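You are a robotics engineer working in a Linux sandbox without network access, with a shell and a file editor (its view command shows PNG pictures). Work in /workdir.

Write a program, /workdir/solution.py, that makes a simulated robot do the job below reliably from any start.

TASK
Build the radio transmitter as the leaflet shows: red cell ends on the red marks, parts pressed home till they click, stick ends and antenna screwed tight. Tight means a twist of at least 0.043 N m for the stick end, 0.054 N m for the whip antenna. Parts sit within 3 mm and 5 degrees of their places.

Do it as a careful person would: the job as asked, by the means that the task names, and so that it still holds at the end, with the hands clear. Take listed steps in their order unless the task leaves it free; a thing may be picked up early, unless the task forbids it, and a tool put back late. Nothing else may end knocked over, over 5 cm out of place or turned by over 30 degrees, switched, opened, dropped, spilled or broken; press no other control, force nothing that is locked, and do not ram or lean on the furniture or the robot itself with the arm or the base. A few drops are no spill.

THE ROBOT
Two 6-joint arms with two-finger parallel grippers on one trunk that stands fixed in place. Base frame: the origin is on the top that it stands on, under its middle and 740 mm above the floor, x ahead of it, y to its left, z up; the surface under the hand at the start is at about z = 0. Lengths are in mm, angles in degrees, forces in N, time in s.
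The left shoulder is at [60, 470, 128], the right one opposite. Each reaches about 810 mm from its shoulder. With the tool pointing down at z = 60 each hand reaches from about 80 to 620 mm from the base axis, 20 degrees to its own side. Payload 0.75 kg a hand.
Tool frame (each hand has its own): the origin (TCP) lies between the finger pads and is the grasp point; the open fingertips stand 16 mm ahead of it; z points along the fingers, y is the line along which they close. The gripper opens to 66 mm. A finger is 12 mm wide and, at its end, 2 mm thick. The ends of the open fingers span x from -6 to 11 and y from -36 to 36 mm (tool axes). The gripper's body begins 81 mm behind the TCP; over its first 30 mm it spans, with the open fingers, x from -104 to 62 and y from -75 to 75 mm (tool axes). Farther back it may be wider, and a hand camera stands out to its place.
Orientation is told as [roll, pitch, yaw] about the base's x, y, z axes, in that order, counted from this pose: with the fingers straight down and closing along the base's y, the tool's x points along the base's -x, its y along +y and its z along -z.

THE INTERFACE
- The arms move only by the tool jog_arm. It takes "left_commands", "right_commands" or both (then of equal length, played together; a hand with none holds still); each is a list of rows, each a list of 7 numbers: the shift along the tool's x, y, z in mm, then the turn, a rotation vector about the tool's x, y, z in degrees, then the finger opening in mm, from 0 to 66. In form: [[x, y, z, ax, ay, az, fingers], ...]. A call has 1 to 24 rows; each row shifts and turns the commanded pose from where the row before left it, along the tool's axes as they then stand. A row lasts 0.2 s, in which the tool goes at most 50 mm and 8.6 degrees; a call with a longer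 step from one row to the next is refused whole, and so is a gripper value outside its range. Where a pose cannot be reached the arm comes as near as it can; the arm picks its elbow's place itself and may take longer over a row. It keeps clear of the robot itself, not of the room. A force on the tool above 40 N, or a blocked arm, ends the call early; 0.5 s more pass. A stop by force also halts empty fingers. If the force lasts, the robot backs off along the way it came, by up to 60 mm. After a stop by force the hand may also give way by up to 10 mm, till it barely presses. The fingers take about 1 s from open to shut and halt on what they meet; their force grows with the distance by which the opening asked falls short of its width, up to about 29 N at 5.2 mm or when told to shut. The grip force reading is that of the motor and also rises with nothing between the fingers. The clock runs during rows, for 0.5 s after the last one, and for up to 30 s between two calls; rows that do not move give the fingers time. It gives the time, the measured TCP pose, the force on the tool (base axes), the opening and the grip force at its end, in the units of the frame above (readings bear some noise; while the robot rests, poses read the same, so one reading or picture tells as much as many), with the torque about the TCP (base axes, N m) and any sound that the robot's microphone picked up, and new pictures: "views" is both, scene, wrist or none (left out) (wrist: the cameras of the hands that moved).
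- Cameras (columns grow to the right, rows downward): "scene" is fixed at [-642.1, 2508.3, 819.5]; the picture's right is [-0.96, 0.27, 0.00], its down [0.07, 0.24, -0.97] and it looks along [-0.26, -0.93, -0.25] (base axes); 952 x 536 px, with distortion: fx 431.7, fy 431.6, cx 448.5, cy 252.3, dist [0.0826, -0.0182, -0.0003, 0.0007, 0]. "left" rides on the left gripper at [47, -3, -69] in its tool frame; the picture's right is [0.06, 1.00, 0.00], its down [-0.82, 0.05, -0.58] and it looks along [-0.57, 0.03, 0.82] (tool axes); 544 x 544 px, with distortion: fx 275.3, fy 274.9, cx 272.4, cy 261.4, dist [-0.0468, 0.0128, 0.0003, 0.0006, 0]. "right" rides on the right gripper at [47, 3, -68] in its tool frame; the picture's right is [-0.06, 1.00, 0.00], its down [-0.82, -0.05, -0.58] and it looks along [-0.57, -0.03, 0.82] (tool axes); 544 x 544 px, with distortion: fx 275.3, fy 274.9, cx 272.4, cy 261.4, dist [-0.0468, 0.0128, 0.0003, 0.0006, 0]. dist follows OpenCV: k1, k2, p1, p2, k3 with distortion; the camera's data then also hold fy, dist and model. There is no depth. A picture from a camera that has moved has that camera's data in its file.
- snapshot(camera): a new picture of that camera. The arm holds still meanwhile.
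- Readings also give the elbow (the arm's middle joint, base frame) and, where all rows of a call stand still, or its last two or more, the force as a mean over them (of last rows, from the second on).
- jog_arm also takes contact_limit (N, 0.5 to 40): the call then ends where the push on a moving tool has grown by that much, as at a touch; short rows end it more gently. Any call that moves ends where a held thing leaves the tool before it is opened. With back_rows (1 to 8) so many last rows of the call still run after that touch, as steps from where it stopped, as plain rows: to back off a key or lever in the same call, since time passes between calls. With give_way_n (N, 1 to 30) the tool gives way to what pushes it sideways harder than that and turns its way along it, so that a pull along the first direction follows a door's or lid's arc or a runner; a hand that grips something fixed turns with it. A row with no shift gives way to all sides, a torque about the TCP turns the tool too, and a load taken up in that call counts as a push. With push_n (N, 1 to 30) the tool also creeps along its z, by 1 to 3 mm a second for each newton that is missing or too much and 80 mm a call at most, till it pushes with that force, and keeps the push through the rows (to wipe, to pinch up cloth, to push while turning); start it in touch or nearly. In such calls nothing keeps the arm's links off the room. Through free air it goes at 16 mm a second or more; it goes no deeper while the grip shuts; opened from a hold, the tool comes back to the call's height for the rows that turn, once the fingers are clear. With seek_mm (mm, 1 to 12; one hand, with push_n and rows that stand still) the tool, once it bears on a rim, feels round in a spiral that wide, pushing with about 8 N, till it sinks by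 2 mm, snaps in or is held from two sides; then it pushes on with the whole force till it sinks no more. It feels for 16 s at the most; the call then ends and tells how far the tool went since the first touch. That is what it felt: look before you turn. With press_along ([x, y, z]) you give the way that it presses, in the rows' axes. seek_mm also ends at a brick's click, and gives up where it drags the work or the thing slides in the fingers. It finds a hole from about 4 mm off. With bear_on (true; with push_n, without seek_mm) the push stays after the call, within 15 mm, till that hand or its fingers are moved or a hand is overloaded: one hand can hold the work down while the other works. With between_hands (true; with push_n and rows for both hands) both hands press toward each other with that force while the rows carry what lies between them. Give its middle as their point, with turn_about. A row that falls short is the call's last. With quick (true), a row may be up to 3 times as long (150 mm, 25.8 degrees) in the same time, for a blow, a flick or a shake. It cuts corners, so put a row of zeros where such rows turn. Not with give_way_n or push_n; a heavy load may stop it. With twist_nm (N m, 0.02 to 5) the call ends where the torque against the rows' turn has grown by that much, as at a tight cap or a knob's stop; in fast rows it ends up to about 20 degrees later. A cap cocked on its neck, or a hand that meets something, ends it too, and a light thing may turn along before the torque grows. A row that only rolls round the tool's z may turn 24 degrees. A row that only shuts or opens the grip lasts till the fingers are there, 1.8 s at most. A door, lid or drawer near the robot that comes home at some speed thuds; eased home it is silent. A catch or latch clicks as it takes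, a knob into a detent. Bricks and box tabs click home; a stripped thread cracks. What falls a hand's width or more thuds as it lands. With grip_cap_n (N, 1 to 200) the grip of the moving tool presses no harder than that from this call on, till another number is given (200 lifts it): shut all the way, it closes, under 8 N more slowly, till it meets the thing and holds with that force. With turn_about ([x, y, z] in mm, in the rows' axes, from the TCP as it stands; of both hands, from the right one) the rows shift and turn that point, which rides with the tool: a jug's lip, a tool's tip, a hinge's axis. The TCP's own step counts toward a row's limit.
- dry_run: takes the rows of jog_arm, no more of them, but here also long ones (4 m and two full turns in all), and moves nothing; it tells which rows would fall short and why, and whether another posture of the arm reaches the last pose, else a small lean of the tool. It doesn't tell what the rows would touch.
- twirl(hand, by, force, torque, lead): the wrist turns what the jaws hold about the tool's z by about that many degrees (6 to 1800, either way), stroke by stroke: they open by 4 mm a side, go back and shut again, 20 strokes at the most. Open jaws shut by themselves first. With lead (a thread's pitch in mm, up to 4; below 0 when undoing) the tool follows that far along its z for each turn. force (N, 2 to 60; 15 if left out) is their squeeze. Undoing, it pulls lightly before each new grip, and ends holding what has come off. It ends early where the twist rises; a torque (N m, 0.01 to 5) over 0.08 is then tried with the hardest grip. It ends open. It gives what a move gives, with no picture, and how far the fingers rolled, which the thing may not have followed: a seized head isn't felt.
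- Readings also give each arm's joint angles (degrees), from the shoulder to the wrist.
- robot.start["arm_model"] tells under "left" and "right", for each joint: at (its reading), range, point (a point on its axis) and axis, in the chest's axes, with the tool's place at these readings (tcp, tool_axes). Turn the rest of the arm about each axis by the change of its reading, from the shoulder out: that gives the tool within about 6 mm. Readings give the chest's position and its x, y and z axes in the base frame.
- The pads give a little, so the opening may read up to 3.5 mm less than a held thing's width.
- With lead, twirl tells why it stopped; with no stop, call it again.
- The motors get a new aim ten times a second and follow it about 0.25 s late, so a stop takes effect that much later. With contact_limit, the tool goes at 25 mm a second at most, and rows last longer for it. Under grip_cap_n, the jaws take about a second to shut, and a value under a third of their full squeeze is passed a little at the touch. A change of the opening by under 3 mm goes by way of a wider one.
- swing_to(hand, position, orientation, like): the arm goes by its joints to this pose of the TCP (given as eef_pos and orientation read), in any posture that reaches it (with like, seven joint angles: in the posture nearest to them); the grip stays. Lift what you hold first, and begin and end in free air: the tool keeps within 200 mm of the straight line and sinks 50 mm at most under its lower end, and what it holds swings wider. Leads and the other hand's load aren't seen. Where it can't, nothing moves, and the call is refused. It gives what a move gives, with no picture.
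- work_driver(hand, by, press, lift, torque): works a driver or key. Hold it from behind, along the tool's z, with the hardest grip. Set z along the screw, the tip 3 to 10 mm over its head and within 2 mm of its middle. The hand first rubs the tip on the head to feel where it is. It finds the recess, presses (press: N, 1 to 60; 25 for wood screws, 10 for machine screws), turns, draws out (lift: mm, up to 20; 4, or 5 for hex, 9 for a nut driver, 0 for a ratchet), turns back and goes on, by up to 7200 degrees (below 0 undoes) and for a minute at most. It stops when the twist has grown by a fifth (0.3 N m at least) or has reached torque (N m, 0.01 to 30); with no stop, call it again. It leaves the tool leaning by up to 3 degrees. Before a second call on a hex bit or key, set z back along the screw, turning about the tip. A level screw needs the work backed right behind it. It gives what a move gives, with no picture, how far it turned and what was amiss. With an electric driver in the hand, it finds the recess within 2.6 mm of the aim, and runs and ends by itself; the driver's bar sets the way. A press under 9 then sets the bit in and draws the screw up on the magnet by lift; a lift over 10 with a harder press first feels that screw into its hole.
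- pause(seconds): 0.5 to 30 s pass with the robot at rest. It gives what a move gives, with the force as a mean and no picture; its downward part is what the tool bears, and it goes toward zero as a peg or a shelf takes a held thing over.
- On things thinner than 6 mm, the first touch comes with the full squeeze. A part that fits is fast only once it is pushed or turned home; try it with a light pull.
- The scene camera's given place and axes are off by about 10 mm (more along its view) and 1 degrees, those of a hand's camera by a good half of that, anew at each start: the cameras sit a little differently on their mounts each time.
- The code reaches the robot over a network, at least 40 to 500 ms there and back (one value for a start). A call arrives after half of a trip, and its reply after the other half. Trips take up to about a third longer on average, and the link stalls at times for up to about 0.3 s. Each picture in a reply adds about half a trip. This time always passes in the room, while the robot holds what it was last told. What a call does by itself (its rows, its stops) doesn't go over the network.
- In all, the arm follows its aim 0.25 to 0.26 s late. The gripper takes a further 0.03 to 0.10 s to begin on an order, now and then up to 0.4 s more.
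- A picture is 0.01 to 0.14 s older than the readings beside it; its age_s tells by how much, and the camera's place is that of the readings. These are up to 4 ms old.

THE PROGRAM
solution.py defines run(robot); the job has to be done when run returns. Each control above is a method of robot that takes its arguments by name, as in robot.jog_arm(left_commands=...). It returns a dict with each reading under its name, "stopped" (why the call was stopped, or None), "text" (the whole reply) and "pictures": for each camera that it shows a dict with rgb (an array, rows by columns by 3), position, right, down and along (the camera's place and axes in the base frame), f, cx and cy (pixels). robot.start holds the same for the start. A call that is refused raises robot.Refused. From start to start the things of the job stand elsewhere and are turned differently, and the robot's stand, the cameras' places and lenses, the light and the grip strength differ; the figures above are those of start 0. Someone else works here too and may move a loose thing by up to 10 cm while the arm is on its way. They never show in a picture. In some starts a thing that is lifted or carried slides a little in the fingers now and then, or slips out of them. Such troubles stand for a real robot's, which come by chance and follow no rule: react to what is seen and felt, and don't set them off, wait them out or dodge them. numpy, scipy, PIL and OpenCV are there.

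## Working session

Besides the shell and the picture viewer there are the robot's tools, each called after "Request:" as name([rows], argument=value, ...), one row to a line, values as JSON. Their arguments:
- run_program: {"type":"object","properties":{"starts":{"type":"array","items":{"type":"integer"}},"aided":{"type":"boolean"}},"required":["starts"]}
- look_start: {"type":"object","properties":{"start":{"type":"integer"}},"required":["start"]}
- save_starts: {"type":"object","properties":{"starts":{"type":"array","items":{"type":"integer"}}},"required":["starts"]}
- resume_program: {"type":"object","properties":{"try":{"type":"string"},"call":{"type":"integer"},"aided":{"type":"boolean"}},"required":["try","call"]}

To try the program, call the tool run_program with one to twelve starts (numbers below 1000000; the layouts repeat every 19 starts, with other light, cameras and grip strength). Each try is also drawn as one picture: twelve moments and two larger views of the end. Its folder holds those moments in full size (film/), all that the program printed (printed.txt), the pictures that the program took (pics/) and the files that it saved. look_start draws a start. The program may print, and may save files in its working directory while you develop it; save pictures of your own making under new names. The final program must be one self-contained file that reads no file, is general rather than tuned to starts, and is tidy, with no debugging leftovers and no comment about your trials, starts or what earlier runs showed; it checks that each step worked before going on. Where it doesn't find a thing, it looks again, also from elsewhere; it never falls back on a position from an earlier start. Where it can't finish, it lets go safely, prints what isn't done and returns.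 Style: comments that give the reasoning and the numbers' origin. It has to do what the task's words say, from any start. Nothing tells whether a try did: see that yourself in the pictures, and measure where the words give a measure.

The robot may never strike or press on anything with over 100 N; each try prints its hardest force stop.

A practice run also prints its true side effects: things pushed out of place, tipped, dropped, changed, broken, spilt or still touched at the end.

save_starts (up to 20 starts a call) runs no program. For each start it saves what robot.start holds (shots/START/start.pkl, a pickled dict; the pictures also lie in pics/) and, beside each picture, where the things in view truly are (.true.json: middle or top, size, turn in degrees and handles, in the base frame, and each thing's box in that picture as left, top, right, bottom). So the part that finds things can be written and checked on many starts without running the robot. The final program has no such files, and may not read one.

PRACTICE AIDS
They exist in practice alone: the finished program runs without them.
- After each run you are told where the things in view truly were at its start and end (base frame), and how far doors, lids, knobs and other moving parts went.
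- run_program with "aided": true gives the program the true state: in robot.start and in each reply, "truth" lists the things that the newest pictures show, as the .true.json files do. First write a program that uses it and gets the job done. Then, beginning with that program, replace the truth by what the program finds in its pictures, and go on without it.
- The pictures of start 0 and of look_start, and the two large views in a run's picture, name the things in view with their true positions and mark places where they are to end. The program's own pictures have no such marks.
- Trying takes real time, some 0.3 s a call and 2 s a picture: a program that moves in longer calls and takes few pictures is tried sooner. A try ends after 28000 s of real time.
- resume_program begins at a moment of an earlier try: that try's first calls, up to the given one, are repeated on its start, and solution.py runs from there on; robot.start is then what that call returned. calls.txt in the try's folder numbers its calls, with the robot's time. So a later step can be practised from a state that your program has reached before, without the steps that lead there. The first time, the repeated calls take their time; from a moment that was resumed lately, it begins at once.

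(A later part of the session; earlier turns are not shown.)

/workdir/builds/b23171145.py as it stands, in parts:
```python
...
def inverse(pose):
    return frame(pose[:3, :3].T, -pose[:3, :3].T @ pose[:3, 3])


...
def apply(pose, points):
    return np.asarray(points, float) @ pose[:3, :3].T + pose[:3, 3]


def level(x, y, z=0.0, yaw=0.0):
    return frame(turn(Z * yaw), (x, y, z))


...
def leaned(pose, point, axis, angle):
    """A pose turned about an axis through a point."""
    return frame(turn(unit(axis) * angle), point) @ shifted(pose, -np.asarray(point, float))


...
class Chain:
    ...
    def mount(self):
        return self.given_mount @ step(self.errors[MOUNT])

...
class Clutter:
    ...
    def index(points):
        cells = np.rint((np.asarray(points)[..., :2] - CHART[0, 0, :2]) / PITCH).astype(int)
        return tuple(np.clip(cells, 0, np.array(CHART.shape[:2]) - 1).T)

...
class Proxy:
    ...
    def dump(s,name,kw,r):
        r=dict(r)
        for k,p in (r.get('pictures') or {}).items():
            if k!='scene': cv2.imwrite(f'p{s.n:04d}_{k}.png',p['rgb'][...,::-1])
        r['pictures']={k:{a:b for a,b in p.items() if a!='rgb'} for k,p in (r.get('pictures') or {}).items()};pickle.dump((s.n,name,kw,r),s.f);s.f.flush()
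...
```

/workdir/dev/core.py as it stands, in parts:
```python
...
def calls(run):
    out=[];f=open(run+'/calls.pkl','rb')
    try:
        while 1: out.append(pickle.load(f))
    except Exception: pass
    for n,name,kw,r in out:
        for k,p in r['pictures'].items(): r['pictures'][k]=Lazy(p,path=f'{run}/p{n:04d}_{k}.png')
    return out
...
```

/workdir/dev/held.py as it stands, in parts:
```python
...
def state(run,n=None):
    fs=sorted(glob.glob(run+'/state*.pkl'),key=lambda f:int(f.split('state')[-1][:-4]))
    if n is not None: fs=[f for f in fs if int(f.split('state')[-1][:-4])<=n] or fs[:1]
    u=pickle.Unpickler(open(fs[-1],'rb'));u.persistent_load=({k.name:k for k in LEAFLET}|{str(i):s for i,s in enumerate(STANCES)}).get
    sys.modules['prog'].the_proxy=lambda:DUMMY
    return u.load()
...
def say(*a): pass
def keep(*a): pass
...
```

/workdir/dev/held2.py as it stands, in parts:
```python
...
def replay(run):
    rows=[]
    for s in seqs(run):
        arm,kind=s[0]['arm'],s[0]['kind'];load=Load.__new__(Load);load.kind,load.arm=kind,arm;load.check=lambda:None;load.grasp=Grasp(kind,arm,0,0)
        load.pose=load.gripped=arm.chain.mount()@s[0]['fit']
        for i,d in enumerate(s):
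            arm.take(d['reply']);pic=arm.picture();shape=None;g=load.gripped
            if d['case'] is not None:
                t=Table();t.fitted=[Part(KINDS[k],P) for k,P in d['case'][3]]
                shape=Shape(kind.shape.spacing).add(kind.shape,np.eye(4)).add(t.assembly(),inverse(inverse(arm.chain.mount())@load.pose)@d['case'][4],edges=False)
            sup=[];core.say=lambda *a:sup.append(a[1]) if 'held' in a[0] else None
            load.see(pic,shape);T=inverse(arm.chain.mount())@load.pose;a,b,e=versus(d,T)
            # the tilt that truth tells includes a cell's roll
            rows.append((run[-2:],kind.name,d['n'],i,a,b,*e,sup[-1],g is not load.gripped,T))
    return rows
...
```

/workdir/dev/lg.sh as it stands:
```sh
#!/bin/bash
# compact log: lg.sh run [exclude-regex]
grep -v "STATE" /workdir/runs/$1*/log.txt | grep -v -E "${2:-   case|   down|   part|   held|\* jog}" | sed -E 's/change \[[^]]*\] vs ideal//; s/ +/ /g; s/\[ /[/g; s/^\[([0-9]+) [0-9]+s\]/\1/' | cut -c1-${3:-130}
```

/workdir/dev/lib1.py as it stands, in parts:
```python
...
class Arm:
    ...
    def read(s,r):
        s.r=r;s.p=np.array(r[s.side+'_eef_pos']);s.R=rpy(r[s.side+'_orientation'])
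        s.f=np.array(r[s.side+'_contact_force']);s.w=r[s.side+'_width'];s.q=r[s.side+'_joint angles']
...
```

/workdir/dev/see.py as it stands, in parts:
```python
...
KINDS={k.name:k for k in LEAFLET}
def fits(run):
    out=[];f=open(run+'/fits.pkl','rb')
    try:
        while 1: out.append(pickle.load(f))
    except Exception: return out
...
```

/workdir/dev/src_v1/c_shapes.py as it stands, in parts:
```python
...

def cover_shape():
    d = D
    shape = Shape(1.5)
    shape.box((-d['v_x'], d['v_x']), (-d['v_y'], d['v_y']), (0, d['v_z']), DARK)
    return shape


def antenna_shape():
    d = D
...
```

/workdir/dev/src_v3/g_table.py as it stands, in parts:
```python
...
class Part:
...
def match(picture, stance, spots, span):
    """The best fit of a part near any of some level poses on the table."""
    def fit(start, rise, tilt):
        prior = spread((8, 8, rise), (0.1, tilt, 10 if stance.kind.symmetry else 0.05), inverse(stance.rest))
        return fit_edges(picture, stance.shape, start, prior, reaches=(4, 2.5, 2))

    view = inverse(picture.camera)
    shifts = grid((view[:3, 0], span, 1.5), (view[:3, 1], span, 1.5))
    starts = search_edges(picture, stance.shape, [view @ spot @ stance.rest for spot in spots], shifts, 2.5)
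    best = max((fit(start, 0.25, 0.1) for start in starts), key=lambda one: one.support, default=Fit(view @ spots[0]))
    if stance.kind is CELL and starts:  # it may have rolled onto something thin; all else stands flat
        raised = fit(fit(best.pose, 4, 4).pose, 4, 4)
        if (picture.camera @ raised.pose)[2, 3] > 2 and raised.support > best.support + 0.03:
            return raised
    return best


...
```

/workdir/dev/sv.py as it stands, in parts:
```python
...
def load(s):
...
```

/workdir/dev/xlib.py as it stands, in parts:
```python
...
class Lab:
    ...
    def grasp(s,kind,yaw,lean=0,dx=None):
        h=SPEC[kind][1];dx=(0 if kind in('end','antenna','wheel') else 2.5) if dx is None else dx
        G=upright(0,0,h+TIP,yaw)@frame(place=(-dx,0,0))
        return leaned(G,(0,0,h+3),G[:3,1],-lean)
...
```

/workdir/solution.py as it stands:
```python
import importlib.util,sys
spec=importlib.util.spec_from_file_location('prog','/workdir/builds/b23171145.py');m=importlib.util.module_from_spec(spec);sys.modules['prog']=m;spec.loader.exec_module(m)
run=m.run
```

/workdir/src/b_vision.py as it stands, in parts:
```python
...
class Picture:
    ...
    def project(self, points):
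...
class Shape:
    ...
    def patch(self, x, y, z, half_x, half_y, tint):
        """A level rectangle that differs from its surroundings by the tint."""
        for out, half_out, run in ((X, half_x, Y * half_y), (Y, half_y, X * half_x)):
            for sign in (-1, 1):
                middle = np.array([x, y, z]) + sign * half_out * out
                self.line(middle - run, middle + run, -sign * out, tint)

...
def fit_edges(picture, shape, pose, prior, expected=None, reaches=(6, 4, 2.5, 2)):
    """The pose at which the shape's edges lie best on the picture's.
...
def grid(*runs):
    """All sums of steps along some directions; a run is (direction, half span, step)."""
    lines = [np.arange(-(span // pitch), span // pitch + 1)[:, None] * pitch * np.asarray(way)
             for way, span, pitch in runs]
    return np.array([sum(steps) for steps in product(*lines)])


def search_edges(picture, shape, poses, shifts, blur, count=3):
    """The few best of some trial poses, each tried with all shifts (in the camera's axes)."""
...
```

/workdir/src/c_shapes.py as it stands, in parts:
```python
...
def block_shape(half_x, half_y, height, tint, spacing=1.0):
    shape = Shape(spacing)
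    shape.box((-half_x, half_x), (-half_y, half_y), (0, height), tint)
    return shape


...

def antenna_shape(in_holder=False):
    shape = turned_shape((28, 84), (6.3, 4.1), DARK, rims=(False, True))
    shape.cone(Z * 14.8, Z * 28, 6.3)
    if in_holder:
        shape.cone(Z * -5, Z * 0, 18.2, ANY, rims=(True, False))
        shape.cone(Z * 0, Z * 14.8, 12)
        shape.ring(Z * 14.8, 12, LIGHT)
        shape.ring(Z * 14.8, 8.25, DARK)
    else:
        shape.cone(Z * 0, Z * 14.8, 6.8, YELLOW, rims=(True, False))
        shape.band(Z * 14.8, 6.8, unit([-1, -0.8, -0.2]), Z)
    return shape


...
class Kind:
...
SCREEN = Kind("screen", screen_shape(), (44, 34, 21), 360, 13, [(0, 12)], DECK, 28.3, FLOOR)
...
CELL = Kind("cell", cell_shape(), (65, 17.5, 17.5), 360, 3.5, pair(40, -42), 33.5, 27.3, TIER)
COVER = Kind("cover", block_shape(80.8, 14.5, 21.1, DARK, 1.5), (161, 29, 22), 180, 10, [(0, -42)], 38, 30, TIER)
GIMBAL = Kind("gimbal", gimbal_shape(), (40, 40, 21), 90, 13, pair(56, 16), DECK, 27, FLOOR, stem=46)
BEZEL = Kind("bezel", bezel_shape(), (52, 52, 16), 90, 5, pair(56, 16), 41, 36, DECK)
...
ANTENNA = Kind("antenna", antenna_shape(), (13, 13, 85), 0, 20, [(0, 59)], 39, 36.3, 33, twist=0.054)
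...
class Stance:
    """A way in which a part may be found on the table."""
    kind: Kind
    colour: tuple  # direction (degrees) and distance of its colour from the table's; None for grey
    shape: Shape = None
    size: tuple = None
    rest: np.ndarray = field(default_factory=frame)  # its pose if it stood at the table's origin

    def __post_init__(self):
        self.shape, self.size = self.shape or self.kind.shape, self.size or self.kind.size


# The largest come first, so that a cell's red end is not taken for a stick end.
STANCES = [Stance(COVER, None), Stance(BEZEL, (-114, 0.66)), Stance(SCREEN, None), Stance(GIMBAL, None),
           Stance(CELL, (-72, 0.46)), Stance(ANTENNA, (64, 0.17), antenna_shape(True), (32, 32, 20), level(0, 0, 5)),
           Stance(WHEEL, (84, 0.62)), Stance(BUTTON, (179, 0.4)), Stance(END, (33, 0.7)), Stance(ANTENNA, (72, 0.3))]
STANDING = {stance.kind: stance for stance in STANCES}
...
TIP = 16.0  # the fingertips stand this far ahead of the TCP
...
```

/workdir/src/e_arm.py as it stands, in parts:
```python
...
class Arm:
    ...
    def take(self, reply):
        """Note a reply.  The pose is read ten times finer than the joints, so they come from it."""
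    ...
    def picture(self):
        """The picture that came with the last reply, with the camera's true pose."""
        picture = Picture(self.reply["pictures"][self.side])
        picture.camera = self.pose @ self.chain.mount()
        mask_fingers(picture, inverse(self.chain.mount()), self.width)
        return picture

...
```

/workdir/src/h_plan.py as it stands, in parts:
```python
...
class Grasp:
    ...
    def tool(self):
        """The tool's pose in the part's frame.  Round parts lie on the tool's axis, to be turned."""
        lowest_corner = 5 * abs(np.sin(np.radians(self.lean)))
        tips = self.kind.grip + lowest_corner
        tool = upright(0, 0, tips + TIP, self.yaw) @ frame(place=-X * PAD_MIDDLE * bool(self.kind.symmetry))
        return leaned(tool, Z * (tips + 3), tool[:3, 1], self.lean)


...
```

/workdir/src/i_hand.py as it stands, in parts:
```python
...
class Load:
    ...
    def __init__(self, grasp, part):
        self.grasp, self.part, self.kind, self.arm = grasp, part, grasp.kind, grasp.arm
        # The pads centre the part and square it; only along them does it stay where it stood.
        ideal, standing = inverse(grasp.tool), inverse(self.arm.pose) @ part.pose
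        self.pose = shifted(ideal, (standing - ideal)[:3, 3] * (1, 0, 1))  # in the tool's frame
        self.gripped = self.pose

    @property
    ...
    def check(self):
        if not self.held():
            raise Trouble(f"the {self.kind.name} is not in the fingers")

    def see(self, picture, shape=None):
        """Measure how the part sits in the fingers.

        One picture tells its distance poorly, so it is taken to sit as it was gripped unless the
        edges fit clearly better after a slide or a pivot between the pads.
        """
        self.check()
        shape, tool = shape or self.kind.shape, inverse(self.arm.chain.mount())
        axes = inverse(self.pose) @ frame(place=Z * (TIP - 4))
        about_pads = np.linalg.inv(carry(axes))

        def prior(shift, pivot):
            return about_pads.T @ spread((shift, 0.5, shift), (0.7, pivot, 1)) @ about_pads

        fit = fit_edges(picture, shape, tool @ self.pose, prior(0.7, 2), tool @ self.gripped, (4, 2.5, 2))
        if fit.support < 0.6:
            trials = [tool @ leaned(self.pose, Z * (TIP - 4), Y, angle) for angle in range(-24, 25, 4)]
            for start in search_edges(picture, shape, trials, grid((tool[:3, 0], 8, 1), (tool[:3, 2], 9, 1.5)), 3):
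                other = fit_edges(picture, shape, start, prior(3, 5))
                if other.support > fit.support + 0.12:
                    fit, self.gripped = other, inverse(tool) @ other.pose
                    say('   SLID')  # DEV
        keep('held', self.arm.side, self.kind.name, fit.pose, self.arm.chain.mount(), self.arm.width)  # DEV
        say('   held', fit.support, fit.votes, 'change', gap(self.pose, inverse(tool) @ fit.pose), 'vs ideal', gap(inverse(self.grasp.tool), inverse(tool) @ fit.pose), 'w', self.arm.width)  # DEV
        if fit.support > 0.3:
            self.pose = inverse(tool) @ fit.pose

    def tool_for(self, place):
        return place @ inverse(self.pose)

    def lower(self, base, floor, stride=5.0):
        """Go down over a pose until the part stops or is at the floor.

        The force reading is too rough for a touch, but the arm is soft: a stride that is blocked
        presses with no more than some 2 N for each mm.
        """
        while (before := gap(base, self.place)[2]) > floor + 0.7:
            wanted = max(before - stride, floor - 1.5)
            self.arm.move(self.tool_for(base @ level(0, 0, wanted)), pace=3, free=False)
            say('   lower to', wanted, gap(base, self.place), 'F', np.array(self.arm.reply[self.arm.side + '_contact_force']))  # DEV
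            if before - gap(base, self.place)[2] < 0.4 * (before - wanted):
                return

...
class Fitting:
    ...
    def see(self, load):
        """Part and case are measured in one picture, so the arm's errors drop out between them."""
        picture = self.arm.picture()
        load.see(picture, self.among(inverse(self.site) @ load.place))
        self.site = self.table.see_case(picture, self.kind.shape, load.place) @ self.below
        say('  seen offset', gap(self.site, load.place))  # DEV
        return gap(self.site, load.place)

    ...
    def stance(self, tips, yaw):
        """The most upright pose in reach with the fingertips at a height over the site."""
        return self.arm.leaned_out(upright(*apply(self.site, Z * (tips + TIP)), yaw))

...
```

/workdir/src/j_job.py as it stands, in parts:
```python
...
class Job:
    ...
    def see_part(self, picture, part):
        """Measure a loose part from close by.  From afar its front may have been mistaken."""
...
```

```bash
cd /workdir; python - <<'E'
def rep(p,a,b):
    s=open(p).read();assert s.count(a)==1,(p,a,s.count(a));open(p,'w').write(s.replace(a,b))
def sub(p,a,b,new):
    s=open(p).read();i=s.index(a);j=s.index(b,i) if b else len(s);open(p,'w').write(s[:i]+new+s[j:])
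p='src/c_shapes.py'
rep(p,'def antenna_shape(','''def cover_shape():
    shape = block_shape(80.8, 14.5, 21.1, ANY, 1.5)  # in the hand's shadow the table is no lighter than it
    for x in range(-12, 13, 4):  # its grille
        shape.patch(x, 0, 21.9, 0.85, 9.9, DARK)
    return shape


def antenna_shape(''')
rep(p,'Kind("cover", block_shape(80.8, 14.5, 21.1, DARK, 1.5),','Kind("cover", cover_shape(),')
rep(p,'''  # its pose if it stood at the table's origin
''','''  # its pose if it stood at the table's origin
    afar: Shape = None  # its shape without the details that only close pictures show
''')
rep(p,'''self.size or self.kind.size
''','''self.size or self.kind.size
        self.afar = self.afar or self.shape
''')
rep(p,'STANCES = [Stance(COVER, None), Stance(BEZEL, (-114, 0.66)), Stance(SCREEN','STANCES = [Stance(COVER, None, afar=block_shape(80.8, 14.5, 21.1, DARK, 1.5)),\n           Stance(BEZEL, (-114, 0.66)), Stance(SCREEN')
p='src/g_table.py'
rep(p,'return fit_edges(picture, stance.shape, start, prior, reaches=(4, 2.5, 2))','return fit_edges(picture, shape, start, prior, reaches=(4, 2.5, 2))')
rep(p,'''    shifts = grid((view[:3, 0], span, 1.5), (view[:3, 1], span, 1.5))
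    starts = search_edges(picture, stance.shape,''','''    shape = stance.afar if picture.camera[2, 3] > 220 else stance.shape
    shifts = grid((view[:3, 0], span, 1.5), (view[:3, 1], span, 1.5))
    starts = search_edges(picture, shape,''')
p='src/i_hand.py'
rep(p,'''        self.gripped = self.pose
''','''        self.measured = False
''')
sub(p,'        One picture tells its distance poorly','        self.check()\n        shape, tool','''        The first picture has the plain table behind it.  Over the case, edges behind the part can make
        it seem nearer than it is, so a later picture counts only if it shows a slide or a pivot.
        """
''')
sub(p,'        fit = fit_edges(picture, shape, tool @ self.pose, prior(0.7','    def tool_for','''        before = tool @ self.pose
        fit = fit_edges(picture, shape, before, prior(0.7, 2), reaches=(4, 2.5, 2))
        if fit.support < 0.6:
            trials = [tool @ leaned(self.pose, Z * (TIP - 4), Y, angle) for angle in range(-24, 25, 4)]
            for start in search_edges(picture, shape, trials, grid((tool[:3, 0], 8, 1), (tool[:3, 2], 9, 1.5)), 3):
                other = fit_edges(picture, shape, start, prior(3, 5))
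                fit = other if other.support > fit.support + 0.12 else fit
        was, now = (picture.project(apply(pose, Z * self.kind.size[2])) for pose in (before, fit.pose))
        moved = np.linalg.norm(now - was) > 1.8 or np.linalg.norm(gap(before, fit.pose)[3:]) * self.kind.size[0] > 110
        say('   held', fit.support, fit.votes, 'change', gap(before, fit.pose), 'vs ideal', gap(inverse(self.grasp.tool), inverse(tool) @ fit.pose), 'w', self.arm.width, 'SLID' * int(moved and self.measured))  # DEV
        if fit.support > 0.4 and (moved or not self.measured):
            self.pose, self.measured = inverse(tool) @ fit.pose, True
        keep('held', self.arm.side, self.kind.name, tool @ self.pose, self.arm.chain.mount(), self.arm.width)  # DEV

''')
p='dev/held2.py'
rep(p,"load.pose=load.gripped=arm","load.measured=False;load.pose=arm")
rep(p,"g=load.gripped","g=load.pose");rep(p,"g is not load.gripped","g is not load.pose and i>0")
E
cd dev; python held2.py 022 2>&1 | tail -12; cat > hov.py <<'E'
# replay the close looks at loose parts
from held import *
from multiprocessing import Pool
def rp(run):
    C={c[0]:c for c in calls(run)};job=state(run,0);arms={a.side:a for a in job.arms};out=[]
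    for f in fits(run):
        if f[1]!='pick' or (len(sys.argv)>2 and f[3] not in sys.argv[2:]): continue
        r=C[f[0]][3];arm=arms[[k for k in r['pictures'] if k!='scene'][0]];arm.take(r);pic=arm.picture();k=KINDS[f[3]];W=pic.camera@f[4]
        st=STANCES[5] if k is ANTENNA and W[2,3]>3 else STANDING[k];p=Part(k,W@level(3,-4,0,2),st);sup=[];core.say=lambda *a:sup.append(a[1])
        job.see_part(pic,p);out.append((run[-2:],f[0],k.name,sup[0],gap(W,p.pose)))
    return out
R=sum(Pool(2).map(rp,sorted(glob.glob('/workdir/runs/'+sys.argv[1]+'*'))),[])
for k in KINDS:
    r=[x for x in R if x[2]==k]
    if r: print(k,len(r),np.percentile([x[3] for x in r],[0,10,50]),' '.join('%s:%d %.2f'%(x[0],x[1],x[3]) for x in r if x[3]<.65))
E
python hov.py 022
```

```text
screen     n  58 tilt err mean 0.45 >2.5:  0  xy rms 0.55 z mean 0.54 sd 0.31 support 0.86 p10 0.80 slid 2 40:53S 41:53S
button     n 138 tilt err mean 0.63 >2.5:  0  xy rms 1.17 z mean 0.07 sd 0.69 support 0.71 p10 0.56 slid 3 40:74S 40:90S 43:125S
wheel      n  94 tilt err mean 0.55 >2.5:  0  xy rms 0.94 z mean 0.03 sd 0.39 support 0.90 p10 0.85 slid 1 45:181S
cell       n 129 tilt err mean 0.74 >2.5:  2  xy rms 0.83 z mean -0.09 sd 0.87 support 0.63 p10 0.49 slid 11 39:166S 39:198S 40:159S 40:180 42:161S 42:180S 44:162S 46:182S 46:237S 47:156S 47:159S 47:166 47:174S
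cover      n  30 tilt err mean 0.31 >2.5:  0  xy rms 0.92 z mean -1.28 sd 0.49 support 0.96 p10 0.92 slid 4 39:241S 39:248S 39:250S 39:262S
gimbal     n  26 tilt err mean 0.67 >2.5:  1  xy rms 0.92 z mean -0.03 sd 0.38 support 0.68 p10 0.58 slid 0 42:242
bezel      n  20 tilt err mean 0.34 >2.5:  0  xy rms 1.03 z mean -0.12 sd 0.45 support 0.72 p10 0.65 slid 0 
stick end  n  19 tilt err mean 0.64 >2.5:  0  xy rms 0.74 z mean -0.00 sd 0.90 support 0.89 p10 0.81 slid 1 39:384S
antenna    n  17 tilt err mean 0.74 >2.5:  0  xy rms 0.58 z mean 0.09 sd 0.39 support 0.85 p10 0.78 slid 1 42:437S
screen 13 [0.01 0.21 0.97] 42:47 0.50 45:47 0.14 45:48 0.01
button 40 [0.04 0.79 0.85] 38:162 0.04 38:163 0.05
wheel 24 [0.   0.74 0.95] 42:103 0.00 42:104 0.00
cell 25 [0.68 0.7  0.82] 
cover 21 [0.13 0.51 0.86] 38:273 0.51 38:274 0.61 44:174 0.64 46:302 0.16 46:303 0.13
gimbal 4 [0.92 0.92 0.93] 
bezel 4 [0.86 0.87 0.9 ] 
stick end 4 [0.83 0.86 0.93] 
antenna 2 [0.81 0.82 0.85] 
```

```bash
cd /workdir; L(){ bash dev/lg.sh 022_start$1 "   case|\* jog_arm None ..head|held" 170 | awk -v a=$2 -v b=$3 '$1>=a && $1<=b' | sed -E 's/ F \[.*//; s/seen offset/so/; s/lower to/lo/' | awk '{printf "%s | ", $0} END {print "\n"}'; }; L 46 46 82; L 47 52 62; L 47 128 172;  L 39 184 210; L 42 434 446; L 39 503 512
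```

```text
48 part 0.97 220.71 [0.05 -0.96 0.52 -0.06 0.01 0.25] | 51 down [0.87 0.73 0.29] | 55 so [-0.28 -1.8 47.57 -0.12 0.04 -0.14] | 56 so [-1.07 0.94 34.35 -0.31 0.08 0.01] | 57 so [-0.51 0.72 33.68 -0.06 0.06 -0.05] | 58 peck [0.51 2.24 30.37 0.34 -0.13 0.07] | 59 lo 25.37 [1.11 2.4 30.18 0.45 -0.32 0.17] | 60 so [1.14 2.17 30.13 0.9 -0.19 -0.01] | 60 BLOCKED screen 30.47 | 62 so [2.53 0.85 37.3 0.54 -0.3 -0.03] | 63 so [0.88 -1.11 30.32 -1.33 0.16 -0.06] | 64 so [-0.4 -0.24 32.08 0.88 -0.01 -0.08] | 65 peck [-0.13 -0.14 29.18 0. -0.44 -0.08] | 66 lo 24.18 [1.26 0.6 27.97 0.3 -0.43 -0.18] | 67 so [0.01 -0.69 28.05 -0.78 -0.38 -0.15] | 67 BLOCKED screen 28.43 | 69 so [-1.1 0.06 36.02 1.29 -0.15 0.06] | 70 so [-0.63 0.23 36.38 0.2 -0.05 -0.07] | 71 peck [1.29 2.2 30.26 0.03 -0.76 -0.05] | 72 lo 25.26 [0.91 2.38 30.11 0.42 -0.45 -0.14] | 73 so [0.83 2.6 29.97 1.55 -0.25 -0.24] | 73 BLOCKED screen 30.53 | 75 so [-0.06 0.34 33.45 -0.15 -0.24 -0.25] | 76 peck [0. 0.25 28.35 -0.15 -0.14 -0.34] | 77 lo 23.35 [0. -0.04 26.25 -0.15 -0.14 -0.33] | 78 lo 21.25 [0.01 -0.04 25.45 -0.15 -0.14 -0.33] | 79 so [0.06 -0.21 25.18 -0.26 -0.07 -0.23] | 79 ENTERED screen 3 25.28 | 80 press 10 [335.24 61.65 38.3 ] | 81 * jog_arm None ['heard: snap'] | 81 press 18 [335.59 61.88 34.2 ] | 

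54 so [2.98 -0.1 47.13 -0.11 0.17 0.18] | 55 so [1.07 0.74 34.61 -0.23 0.13 0.35] | 56 so [-0.43 0.7 31.88 0.1 -0.15 -0.26] | 57 peck [-0.52 -0.34 29.36 0.2 -0.13 -0.23] | 58 lo 24.36 [-0.08 -0.08 29.15 0.3 -0.22 -0.03] | 59 so [0.12 -0.06 29.3 0.16 -0.21 -0.07] | 59 BLOCKED screen 29.43 | 61 so [-1.69 -1.2 32.44 -0.29 0.06 0.1 ] | 62 so [-0.97 0.54 37.21 0.36 0.06 0.04] | 

130 so [3.01 0.85 56.84 -0.77 0.14 -0.24] | 131 so [-0.39 1.27 43.14 -0.08 0.02 0.05] | 132 so [-0.63 0.1 43.64 0.31 0.03 0.16] | 133 peck [-0.14 -0.79 40.21 0.11 0.02 0.15] | 134 lo 35.21 [0.4 0.91 39.35 0.51 -0.16 -0.09] | 135 so [0.38 0.67 38.97 0.68 -0.17 -0.19] | 135 BLOCKED wheel 39.10 | 137 so [-2.47 0.01 48.33 0.59 0.05 0.17] | 138 so [-1.27 -1.53 44.49 -0.71 0.01 0.19] | 139 so [1.15 0.1 43.02 0.02 -0.23 0.15] | 140 peck [0.06 -0.6 36.65 -0. 0.17 0.08] | 141 lo 31.65 [0.55 -0.26 30.47 0.3 0.08 0.04] | 142 so [0.3 0.23 30.35 0.81 0.01 0.03] | 142 ENTERED wheel 1 30.47 | 145 LEFT AT wheel 0.97 39.98 [0.2 -0.09 30.79 0.39 -0.06 -0. ] | 145 DONE wheel True snap | 145 PLAN cell [171.65 -141.52] right 180 0 0.16 [40. -42.] 0.00 | 147 part 0.67 67.27 [-0.07 0.04 -0.18 -0. -0.02 0.18] | 150 down [1. 0.58 0.15] | 153 so [1.99 2.81 53.57 0.19 -0.61 -0.39] | 154 so [0.76 1.15 37.93 0.04 -0.15 -0.42] | 155 so [0.88 -0.74 37.14 -0.14 -0.65 -0.05] | 156 so [0.03 -1.96 35.73 -0.26 -0.29 0.16] | 157 peck [-0.3 -0.04 33.14 0.03 0.03 0.15] | 158 lo 28.14 [-0.11 0.3 31.74 0.14 0.03 0.15] | 159 so [-0.15 0.42 29.09 0.17 0.48 0.37] | 159 BLOCKED cell 29.40 | 161 so [0.46 -1.89 36.53 0.07 -0.08 0.17] | 162 so [1.39 -0.72 36.29 -0.15 -0.25 -0.13] | 163 so [-1.14 0.69 36.84 -0.1 -0.15 -0.26] | 164 peck [-0.88 1.19 32.45 0.1 0.15 -0.07] | 165 lo 27.45 [-0.59 1.17 30.95 0.01 0.15 -0.08] | 166 so [-0.71 0.96 30.8 0.04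 1.09 -0.03] | 166 BLOCKED cell 31.42 | 168 so [-1.28 1.91 40.24 0.12 0.27 0.17] | 169 so [-0.6 0.8 37.27 0.12 0.08 0.24] | 170 so [0.79 -0.04 37.1 -0.04 -0.27 -0.14] | 171 peck [0.51 -0.52 31. -0.03 -0.17 0.15] | 172 lo 26.00 [0.48 -0.34 26.6 -0.13 -0.17 0.14] | 

184 down [1.19 0.26 0.2 ] | 188 so [-0.57 0.55 53.06 0.32 -0.58 0.62] | 189 so [-0.31 -0.38 37.32 -0.16 0.37 -0.07] | 190 peck [-0.39 -0.11 34.1 -0.17 0.26 -0.06] | 191 lo 29.10 [-0.4 -0.01 33.7 -0.17 0.26 -0.05] | 192 so [-0.44 0.21 33.46 -0.13 1.33 0.03] | 192 BLOCKED cell 34.24 | 194 so [-0.65 -0.72 38.31 -0.36 -0.32 0.04] | 195 so [0.85 0.06 36.37 0.03 -0.15 -0.05] | 196 peck [-0.73 0.05 34.1 0.08 0.44 -0. ] | 197 lo 29.10 [-0.62 0.19 33.91 0.16 0.34 -0.03] | 198 so [-0.7 0.2 33.67 0.16 1.63 -0.13] | 198 BLOCKED cell 34.62 | 200 so [-0.86 0.82 39.72 -0.09 -0.38 -0.4 ] | 201 so [0.19 0.77 36.89 0.07 -0.29 0.01] | 202 peck [0.55 -0.68 30.97 0.19 0.32 -0.01] | 203 lo 25.97 [0.59 -1.24 29.27 -0.01 0.13 0.04] | 204 so [0.52 -1.12 29.25 0.09 0.27 -0.06] | 204 BLOCKED cell 29.42 | 206 so [-0.24 -0.59 38.44 -0.02 0.67 -0.46] | 207 peck [0.94 -0.64 31.34 -0.06 -0.07 0.03] | 208 lo 26.34 [0.28 0.11 27.07 0.03 -0.06 -0.07] | 209 lo 22.07 [0.09 0.39 25.73 0.13 0.13 0.03] | 210 so [0.4 0.38 25.83 0.16 -0.91 0.5 ] | 210 ENTERED cell 3 26.38 | 

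434 down [1.56 0.16 0.48] | 437 so [-0.03 1.45 59.41 0.23 0.44 -0.13] | 438 so [3.51 1.71 45.66 0.14 -0.48 -0.13] | 439 so [3.17 1.11 47.55 0.11 -0.56 0.09] | 440 so [3.62 0.81 48.61 0.67 -0.53 -0.01] | 441 peck [3.58 0.94 44.23 0.87 -1.11 0.02] | 442 lo 39.23 [3.13 -0.03 46.95 0.25 -0.76 0.04] | 443 so [2.81 0.36 46.52 0.05 -0.71 0.12] | 443 BLOCKED antenna 46.60 | 445 so [2.88 0.11 47.16 0.3 -0.31 -0.55] | 446 so [1.7 0.75 48.84 0.59 -0.77 -0.38] | 

503 down [0.46 0.45 0.32] | 506 so [-0.46 -0.45 58.32 0.51 0.13 -0.35] | 507 so [-0.62 -0.22 41.41 -0.12 0.14 0.16] | 508 peck [1.06 0.39 40.18 0.07 -0.22 0.09] | 509 lo 35.18 [0.84 0.14 38.28 0.07 -0.22 0.02] | 510 so [0.67 -0.11 38.34 0.07 -0.2 0.07] | 510 BLOCKED antenna 38.37 | 512 so [1.15 0.05 47.15 0.12 -0.23 0.07] | 
```

```bash
cd /workdir/dev; cat > mv.py <<'E'
from held import *
def moves(pat):
    out={}
    for run in sorted(glob.glob('/workdir/runs/'+pat+'*')):
        for f in fits(run):
            if f[1]=='move': out.setdefault((run.split('/')[-1],f[2]),[]).append(dict(f[3],n=f[0]))
    return out
if __name__=='__main__':
    M=moves('022');pickle.dump(M,open('/workdir/tmp/moves.pkl','wb'))
    for key,ms in M.items():
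        o=[]
        for j in range(6):
            r=[[],[]]
            for m in ms:
                d=m['joints'][j]-m['before'][j]
                if m['free'] and m['rest']>=3 and abs(d)>.15 and (d>0)==m['rising'][j]: r[int(d>0)].append(m['aims'][-1][j]-m['joints'][j])
            o.append('%5.2f±%.2f %5.2f±%.2f'%(np.median(r[0]),np.std(r[0]),np.median(r[1]),np.std(r[1])))
        sm=[m['miss'] for m in ms if m['free'] and m['rest']>=3 and abs(m['goal']-m['before']).max()<4]
        print(key[0][-2:],key[1][0],' | '.join(o[:5]),'miss',np.mean(sm,0)[:2])
E
python mv.py; python - <<'E'
import pickle,numpy as np
np.set_printoptions(precision=2,suppress=True,linewidth=200,floatmode='fixed',sign=' ')
M=pickle.load(open('/workdir/tmp/moves.pkl','rb'))
for m in M[('022_start46','left')]:
    if 53<=m['n']<=78: print(m['n'],len(m['aims']),int(m['free']),'want',(m['goal']-m['before'])[:5],'got',(m['joints']-m['before'])[:5],'lag',(m['aims'][-1]-m['joints'])[:5])
E
```

```text
38 r -0.07±0.19  0.23±0.23 | -1.34±0.76 -0.18±0.36 | -1.07±0.58 -0.21±0.26 | -0.03±0.16 -0.00±0.10 | -0.09±0.22  0.27±0.35 miss [0.88 0.73]
38 l -0.09±0.19  0.20±0.29 | -1.36±0.62 -0.14±0.25 | -0.79±0.42  0.08±0.24 |  0.02±0.07  0.00±0.09 | -0.26±0.22  0.14±0.29 miss [0.8  0.53]
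39 r -0.19±0.12  0.14±0.16 | -2.65±0.74 -0.40±0.25 | -0.75±0.32  0.15±0.32 | -0.07±0.14  0.02±0.13 | -0.22±0.27  0.17±0.27 miss [0.74 1.03]
39 l -0.03±0.12  0.24±0.20 | -2.20±0.64 -0.11±0.20 | -0.82±0.37  0.07±0.28 |  0.01±0.15  0.12±0.16 | -0.21±0.19  0.20±0.24 miss [0.67 0.68]
40 r -0.27±0.22 -0.03±0.25 | -1.49±0.82 -0.25±0.32 | -0.95±0.52 -0.21±0.26 |  0.12±0.13  0.08±0.10 |  0.02±0.22  0.35±0.31 miss [0.7  0.82]
40 l -0.26±0.21  0.16±0.31 | -2.06±0.67 -0.10±0.32 | -0.69±0.48  0.11±0.36 |  0.05±0.09  0.04±0.10 | -0.39±0.25  0.06±0.29 miss [0.79 0.63]
41 r -0.11±0.16  0.05±0.22 | -1.57±0.79 -0.11±0.29 | -0.76±0.35 -0.05±0.18 |  0.02±0.13 -0.06±0.11 | -0.25±0.19  0.10±0.26 miss [0.61 0.82]
41 l -0.14±0.14  0.19±0.16 | -1.80±0.79  0.03±0.34 | -1.07±0.44 -0.02±0.26 | -0.11±0.12 -0.07±0.10 | -0.03±0.23  0.35±0.30 miss [0.75 1.12]
42 r -0.14±0.17  0.25±0.19 | -2.51±0.97 -0.19±0.44 | -0.75±0.89 -0.02±0.78 | -0.10±0.37 -0.09±0.20 | -0.06±0.44 -0.00±0.50 miss [1.11 1.77]
42 l -0.19±0.19  0.03±0.21 | -2.61±0.82 -0.53±0.35 | -0.67±0.50  0.33±0.40 | -0.03±0.12  0.07±0.12 | -0.21±0.29  0.20±0.27 miss [0.82 0.77]
43 r -0.07±0.17  0.11±0.24 | -1.29±0.74 -0.08±0.29 | -0.93±0.53 -0.06±0.38 | -0.03±0.13  0.01±0.09 | -0.22±0.30  0.12±0.33 miss [0.89 0.8 ]
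43 l  0.02±0.24  0.43±0.26 | -1.65±0.69 -0.24±0.33 | -0.85±0.36  0.03±0.35 |  0.10±0.14  0.11±0.16 | -0.15±0.25  0.26±0.24 miss [0.94 0.81]
44 r -0.27±0.20 -0.01±0.28 | -1.40±0.79 -0.34±0.23 | -0.75±0.34  0.03±0.22 |  0.05±0.09  0.05±0.11 | -0.08±0.17  0.31±0.23 miss [0.59 0.91]
44 l -0.16±0.19  0.04±0.24 | -1.58±0.76 -0.27±0.24 | -0.51±0.28  0.19±0.15 |  0.05±0.07  0.09±0.13 | -0.20±0.19  0.03±0.20 miss [0.83 0.51]
45 r -0.10±0.22  0.10±0.30 | -1.61±0.75 -0.29±0.31 | -0.90±0.33 -0.14±0.30 |  0.00±0.11 -0.01±0.11 |  0.04±0.22  0.28±0.26 miss [0.94 1.02]
45 l -0.08±0.18  0.24±0.22 | -1.81±0.71 -0.03±0.28 | -1.05±0.43 -0.26±0.38 |  0.02±0.11  0.07±0.13 |  0.10±0.29  0.43±0.30 miss [0.8  0.93]
46 r -0.20±0.33  0.12±0.27 | -1.45±0.73 -0.14±0.47 | -0.60±0.75  0.23±0.44 |  0.02±0.13  0.09±0.15 | -0.41±0.31 -0.11±0.46 miss [1.12 1.58]
46 l -0.15±0.28  0.10±0.35 | -1.41±0.67  0.05±0.28 | -0.93±0.54 -0.19±0.33 |  0.06±0.13  0.07±0.10 | -0.09±0.30  0.28±0.39 miss [1.38 1.08]
47 r -0.10±0.26  0.07±0.38 | -1.68±0.80 -0.09±0.37 | -0.94±0.63 -0.09±0.39 |  0.05±0.09  0.02±0.14 | -0.20±0.31  0.15±0.39 miss [0.96 0.79]
47 l -0.01±0.27  0.21±0.29 | -1.37±0.78 -0.30±0.39 | -0.57±0.41  0.25±0.43 |  0.03±0.09  0.04±0.08 | -0.41±0.33 -0.06±0.28 miss [1.17 1.69]
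53 5 1 want [ 0.02 -4.87 -3.38  0.00  8.24] got [-0.04 -5.08 -3.09  0.16  8.17] lag [ 0.13 -1.27 -1.20 -0.00  0.36]
55 29 1 want [ 10.53  32.51 -49.26   0.26  16.87] got [ 10.67  32.32 -48.93   0.16  16.85] lag [-0.01  0.01 -0.47  0.27 -0.15]
56 4 1 want [-0.13  0.93  1.02 -0.08 -2.04] got [-0.33  1.02  0.91  0.07 -1.88] lag [-0.04 -0.14 -0.26 -0.18 -0.31]
57 2 1 want [ 0.26 -0.09  0.23 -0.22 -0.37] got [ 0.16 -0.02  0.17 -0.27 -0.31] lag [ 0.21 -2.25 -0.24 -0.08 -0.32]
58 5 0 want [ 0.11  0.33  0.67  0.00 -1.08] got [ 0.03  0.24  0.25 -0.25 -0.87] lag [ 0.27 -0.05  0.16  0.17 -0.52]
59 3 0 want [ 0.08  0.23  0.61  0.23 -0.54] got [ 0.01 -0.04  0.12  0.02 -0.29] lag [ 0.25  0.13  0.23  0.40 -0.56]
61 3 0 want [-0.16 -0.51 -1.09  0.68  2.26] got [ 0.02 -0.16 -1.37  0.51  2.29] lag [-0.25 -2.58 -0.77  0.37  0.17]
62 2 1 want [-0.19  0.00  0.81  0.18 -0.90] got [ 0.03 -0.06  0.32 -0.05 -0.76] lag [-0.28 -2.52  0.24  0.42 -0.45]
63 2 1 want [-0.21  0.12  0.46  0.30  0.00] got [-0.21  0.55  0.53  0.45 -0.46] lag [-0.22 -0.58  0.02  0.21  0.01]
64 2 1 want [ 0.31 -0.91  0.91 -1.08 -0.86] got [ 0.34 -0.78  0.93 -0.92 -0.81] lag [ 0.06 -2.54  0.02 -0.21 -0.46]
65 5 0 want [-0.34  0.77 -0.40  0.77  0.12] got [-0.45  0.34  0.00  1.02 -0.22] lag [-0.12 -0.08 -0.37 -0.07 -0.11]
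66 3 0 want [ 0.10  0.64 -0.11 -0.25 -0.18] got [ 0.14  0.26 -0.21 -0.27 -0.21] lag [ 0.04 -0.12 -0.77 -0.15 -0.40]
68 3 0 want [ 0.33 -0.76 -1.10 -0.90  1.75] got [ 0.15 -0.93 -1.03 -0.92  1.88] lag [ 0.25 -2.34 -0.94 -0.15 -0.01]
69 3 1 want [ 0.18  0.51  0.46  0.00 -0.99] got [ 0.20 -0.05  1.01 -0.08 -1.22] lag [ 0.05  0.05 -0.52 -0.07 -0.21]
70 2 1 want [-0.39  0.96 -1.23  1.05  1.10] got [-0.37  0.70 -1.20  0.87  1.23] lag [-0.25  0.14 -1.15  0.35  0.09]
71 6 0 want [ 0.00  0.75  0.49  0.15 -1.09] got [-0.32  0.52  0.34  0.56 -1.35] lag [ 0.06  0.29 -0.22 -0.11 -0.08]
72 3 0 want [ 0.31  0.38  0.35 -0.41 -0.08] got [ 0.19  0.00  0.02 -0.52  0.02] lag [ 0.17  0.44 -0.05  0.02 -0.44]
74 3 0 want [-0.34 -0.18 -1.66  1.19  2.91] got [-0.45 -0.14 -1.35  1.25  2.61] lag [-0.13 -2.20 -1.45  0.25  0.43]
75 2 1 want [ 0.11  0.28  0.23  0.00 -0.56] got [ 0.01  0.31  0.42  0.11 -0.90] lag [ 0.15  0.03 -0.57  0.14  0.00]
76 5 0 want [ 0.15  0.43  0.44 -0.26 -0.77] got [ 0.04  0.39  0.35 -0.06 -0.65] lag [ 0.23  0.09 -0.42 -0.30 -0.21]
77 3 0 want [ 0.11  0.31  0.46 -0.20 -0.75] got [ 0.03  0.10  0.24  0.00 -0.35] lag [ 0.20  0.25 -0.30 -0.29 -0.50]
78 3 0 want [ 0.08  0.35  0.40 -0.19 -0.72] got [ 0.00  0.05  0.07  0.00 -0.12] lag [ 0.20  0.34 -0.19 -0.28 -0.70]
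```

```bash
cd /workdir; ls; wc -l src/*; cat dev/build.sh; ls runs | tail -30
```

```text
__pycache__
builds
dev
pics
runs
shots
solution.py
src
start0
tmp
  100 src/a_geometry.py
  296 src/b_vision.py
  217 src/c_shapes.py
  127 src/d_chain.py
  234 src/e_arm.py
   98 src/f_survey.py
  149 src/g_table.py
  142 src/h_plan.py
  252 src/i_hand.py
  229 src/j_job.py
 1844 total
#!/bin/bash
# usage: build.sh experiment.py [python lines]   (development wrapper: the program is loaded as module "prog")
cd /workdir; B=builds/b$(date +%d%H%M%S).py; (cat src/[a-y]_*.py dev/proxy.py; echo "$2"; cat $1) > $B; python -m py_compile $B || exit 1
cat > solution.py <<F
import importlib.util,sys
spec=importlib.util.spec_from_file_location('prog','/workdir/$B');m=importlib.util.module_from_spec(spec);sys.modules['prog']=m;spec.loader.exec_module(m)
run=m.run
F
018_start21
018_start22
018_start23
018_start24
018_start25
018_start26
018_start27
018_start28
018_start29
019_start19
019_start30
019_start31
019_start32
019_start33
019_start34
019_start35
019_start36
019_start37
020_start0
021_start0
022_start38
022_start39
022_start40
022_start41
022_start42
022_start43
022_start44
022_start45
022_start46
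022_start47
```

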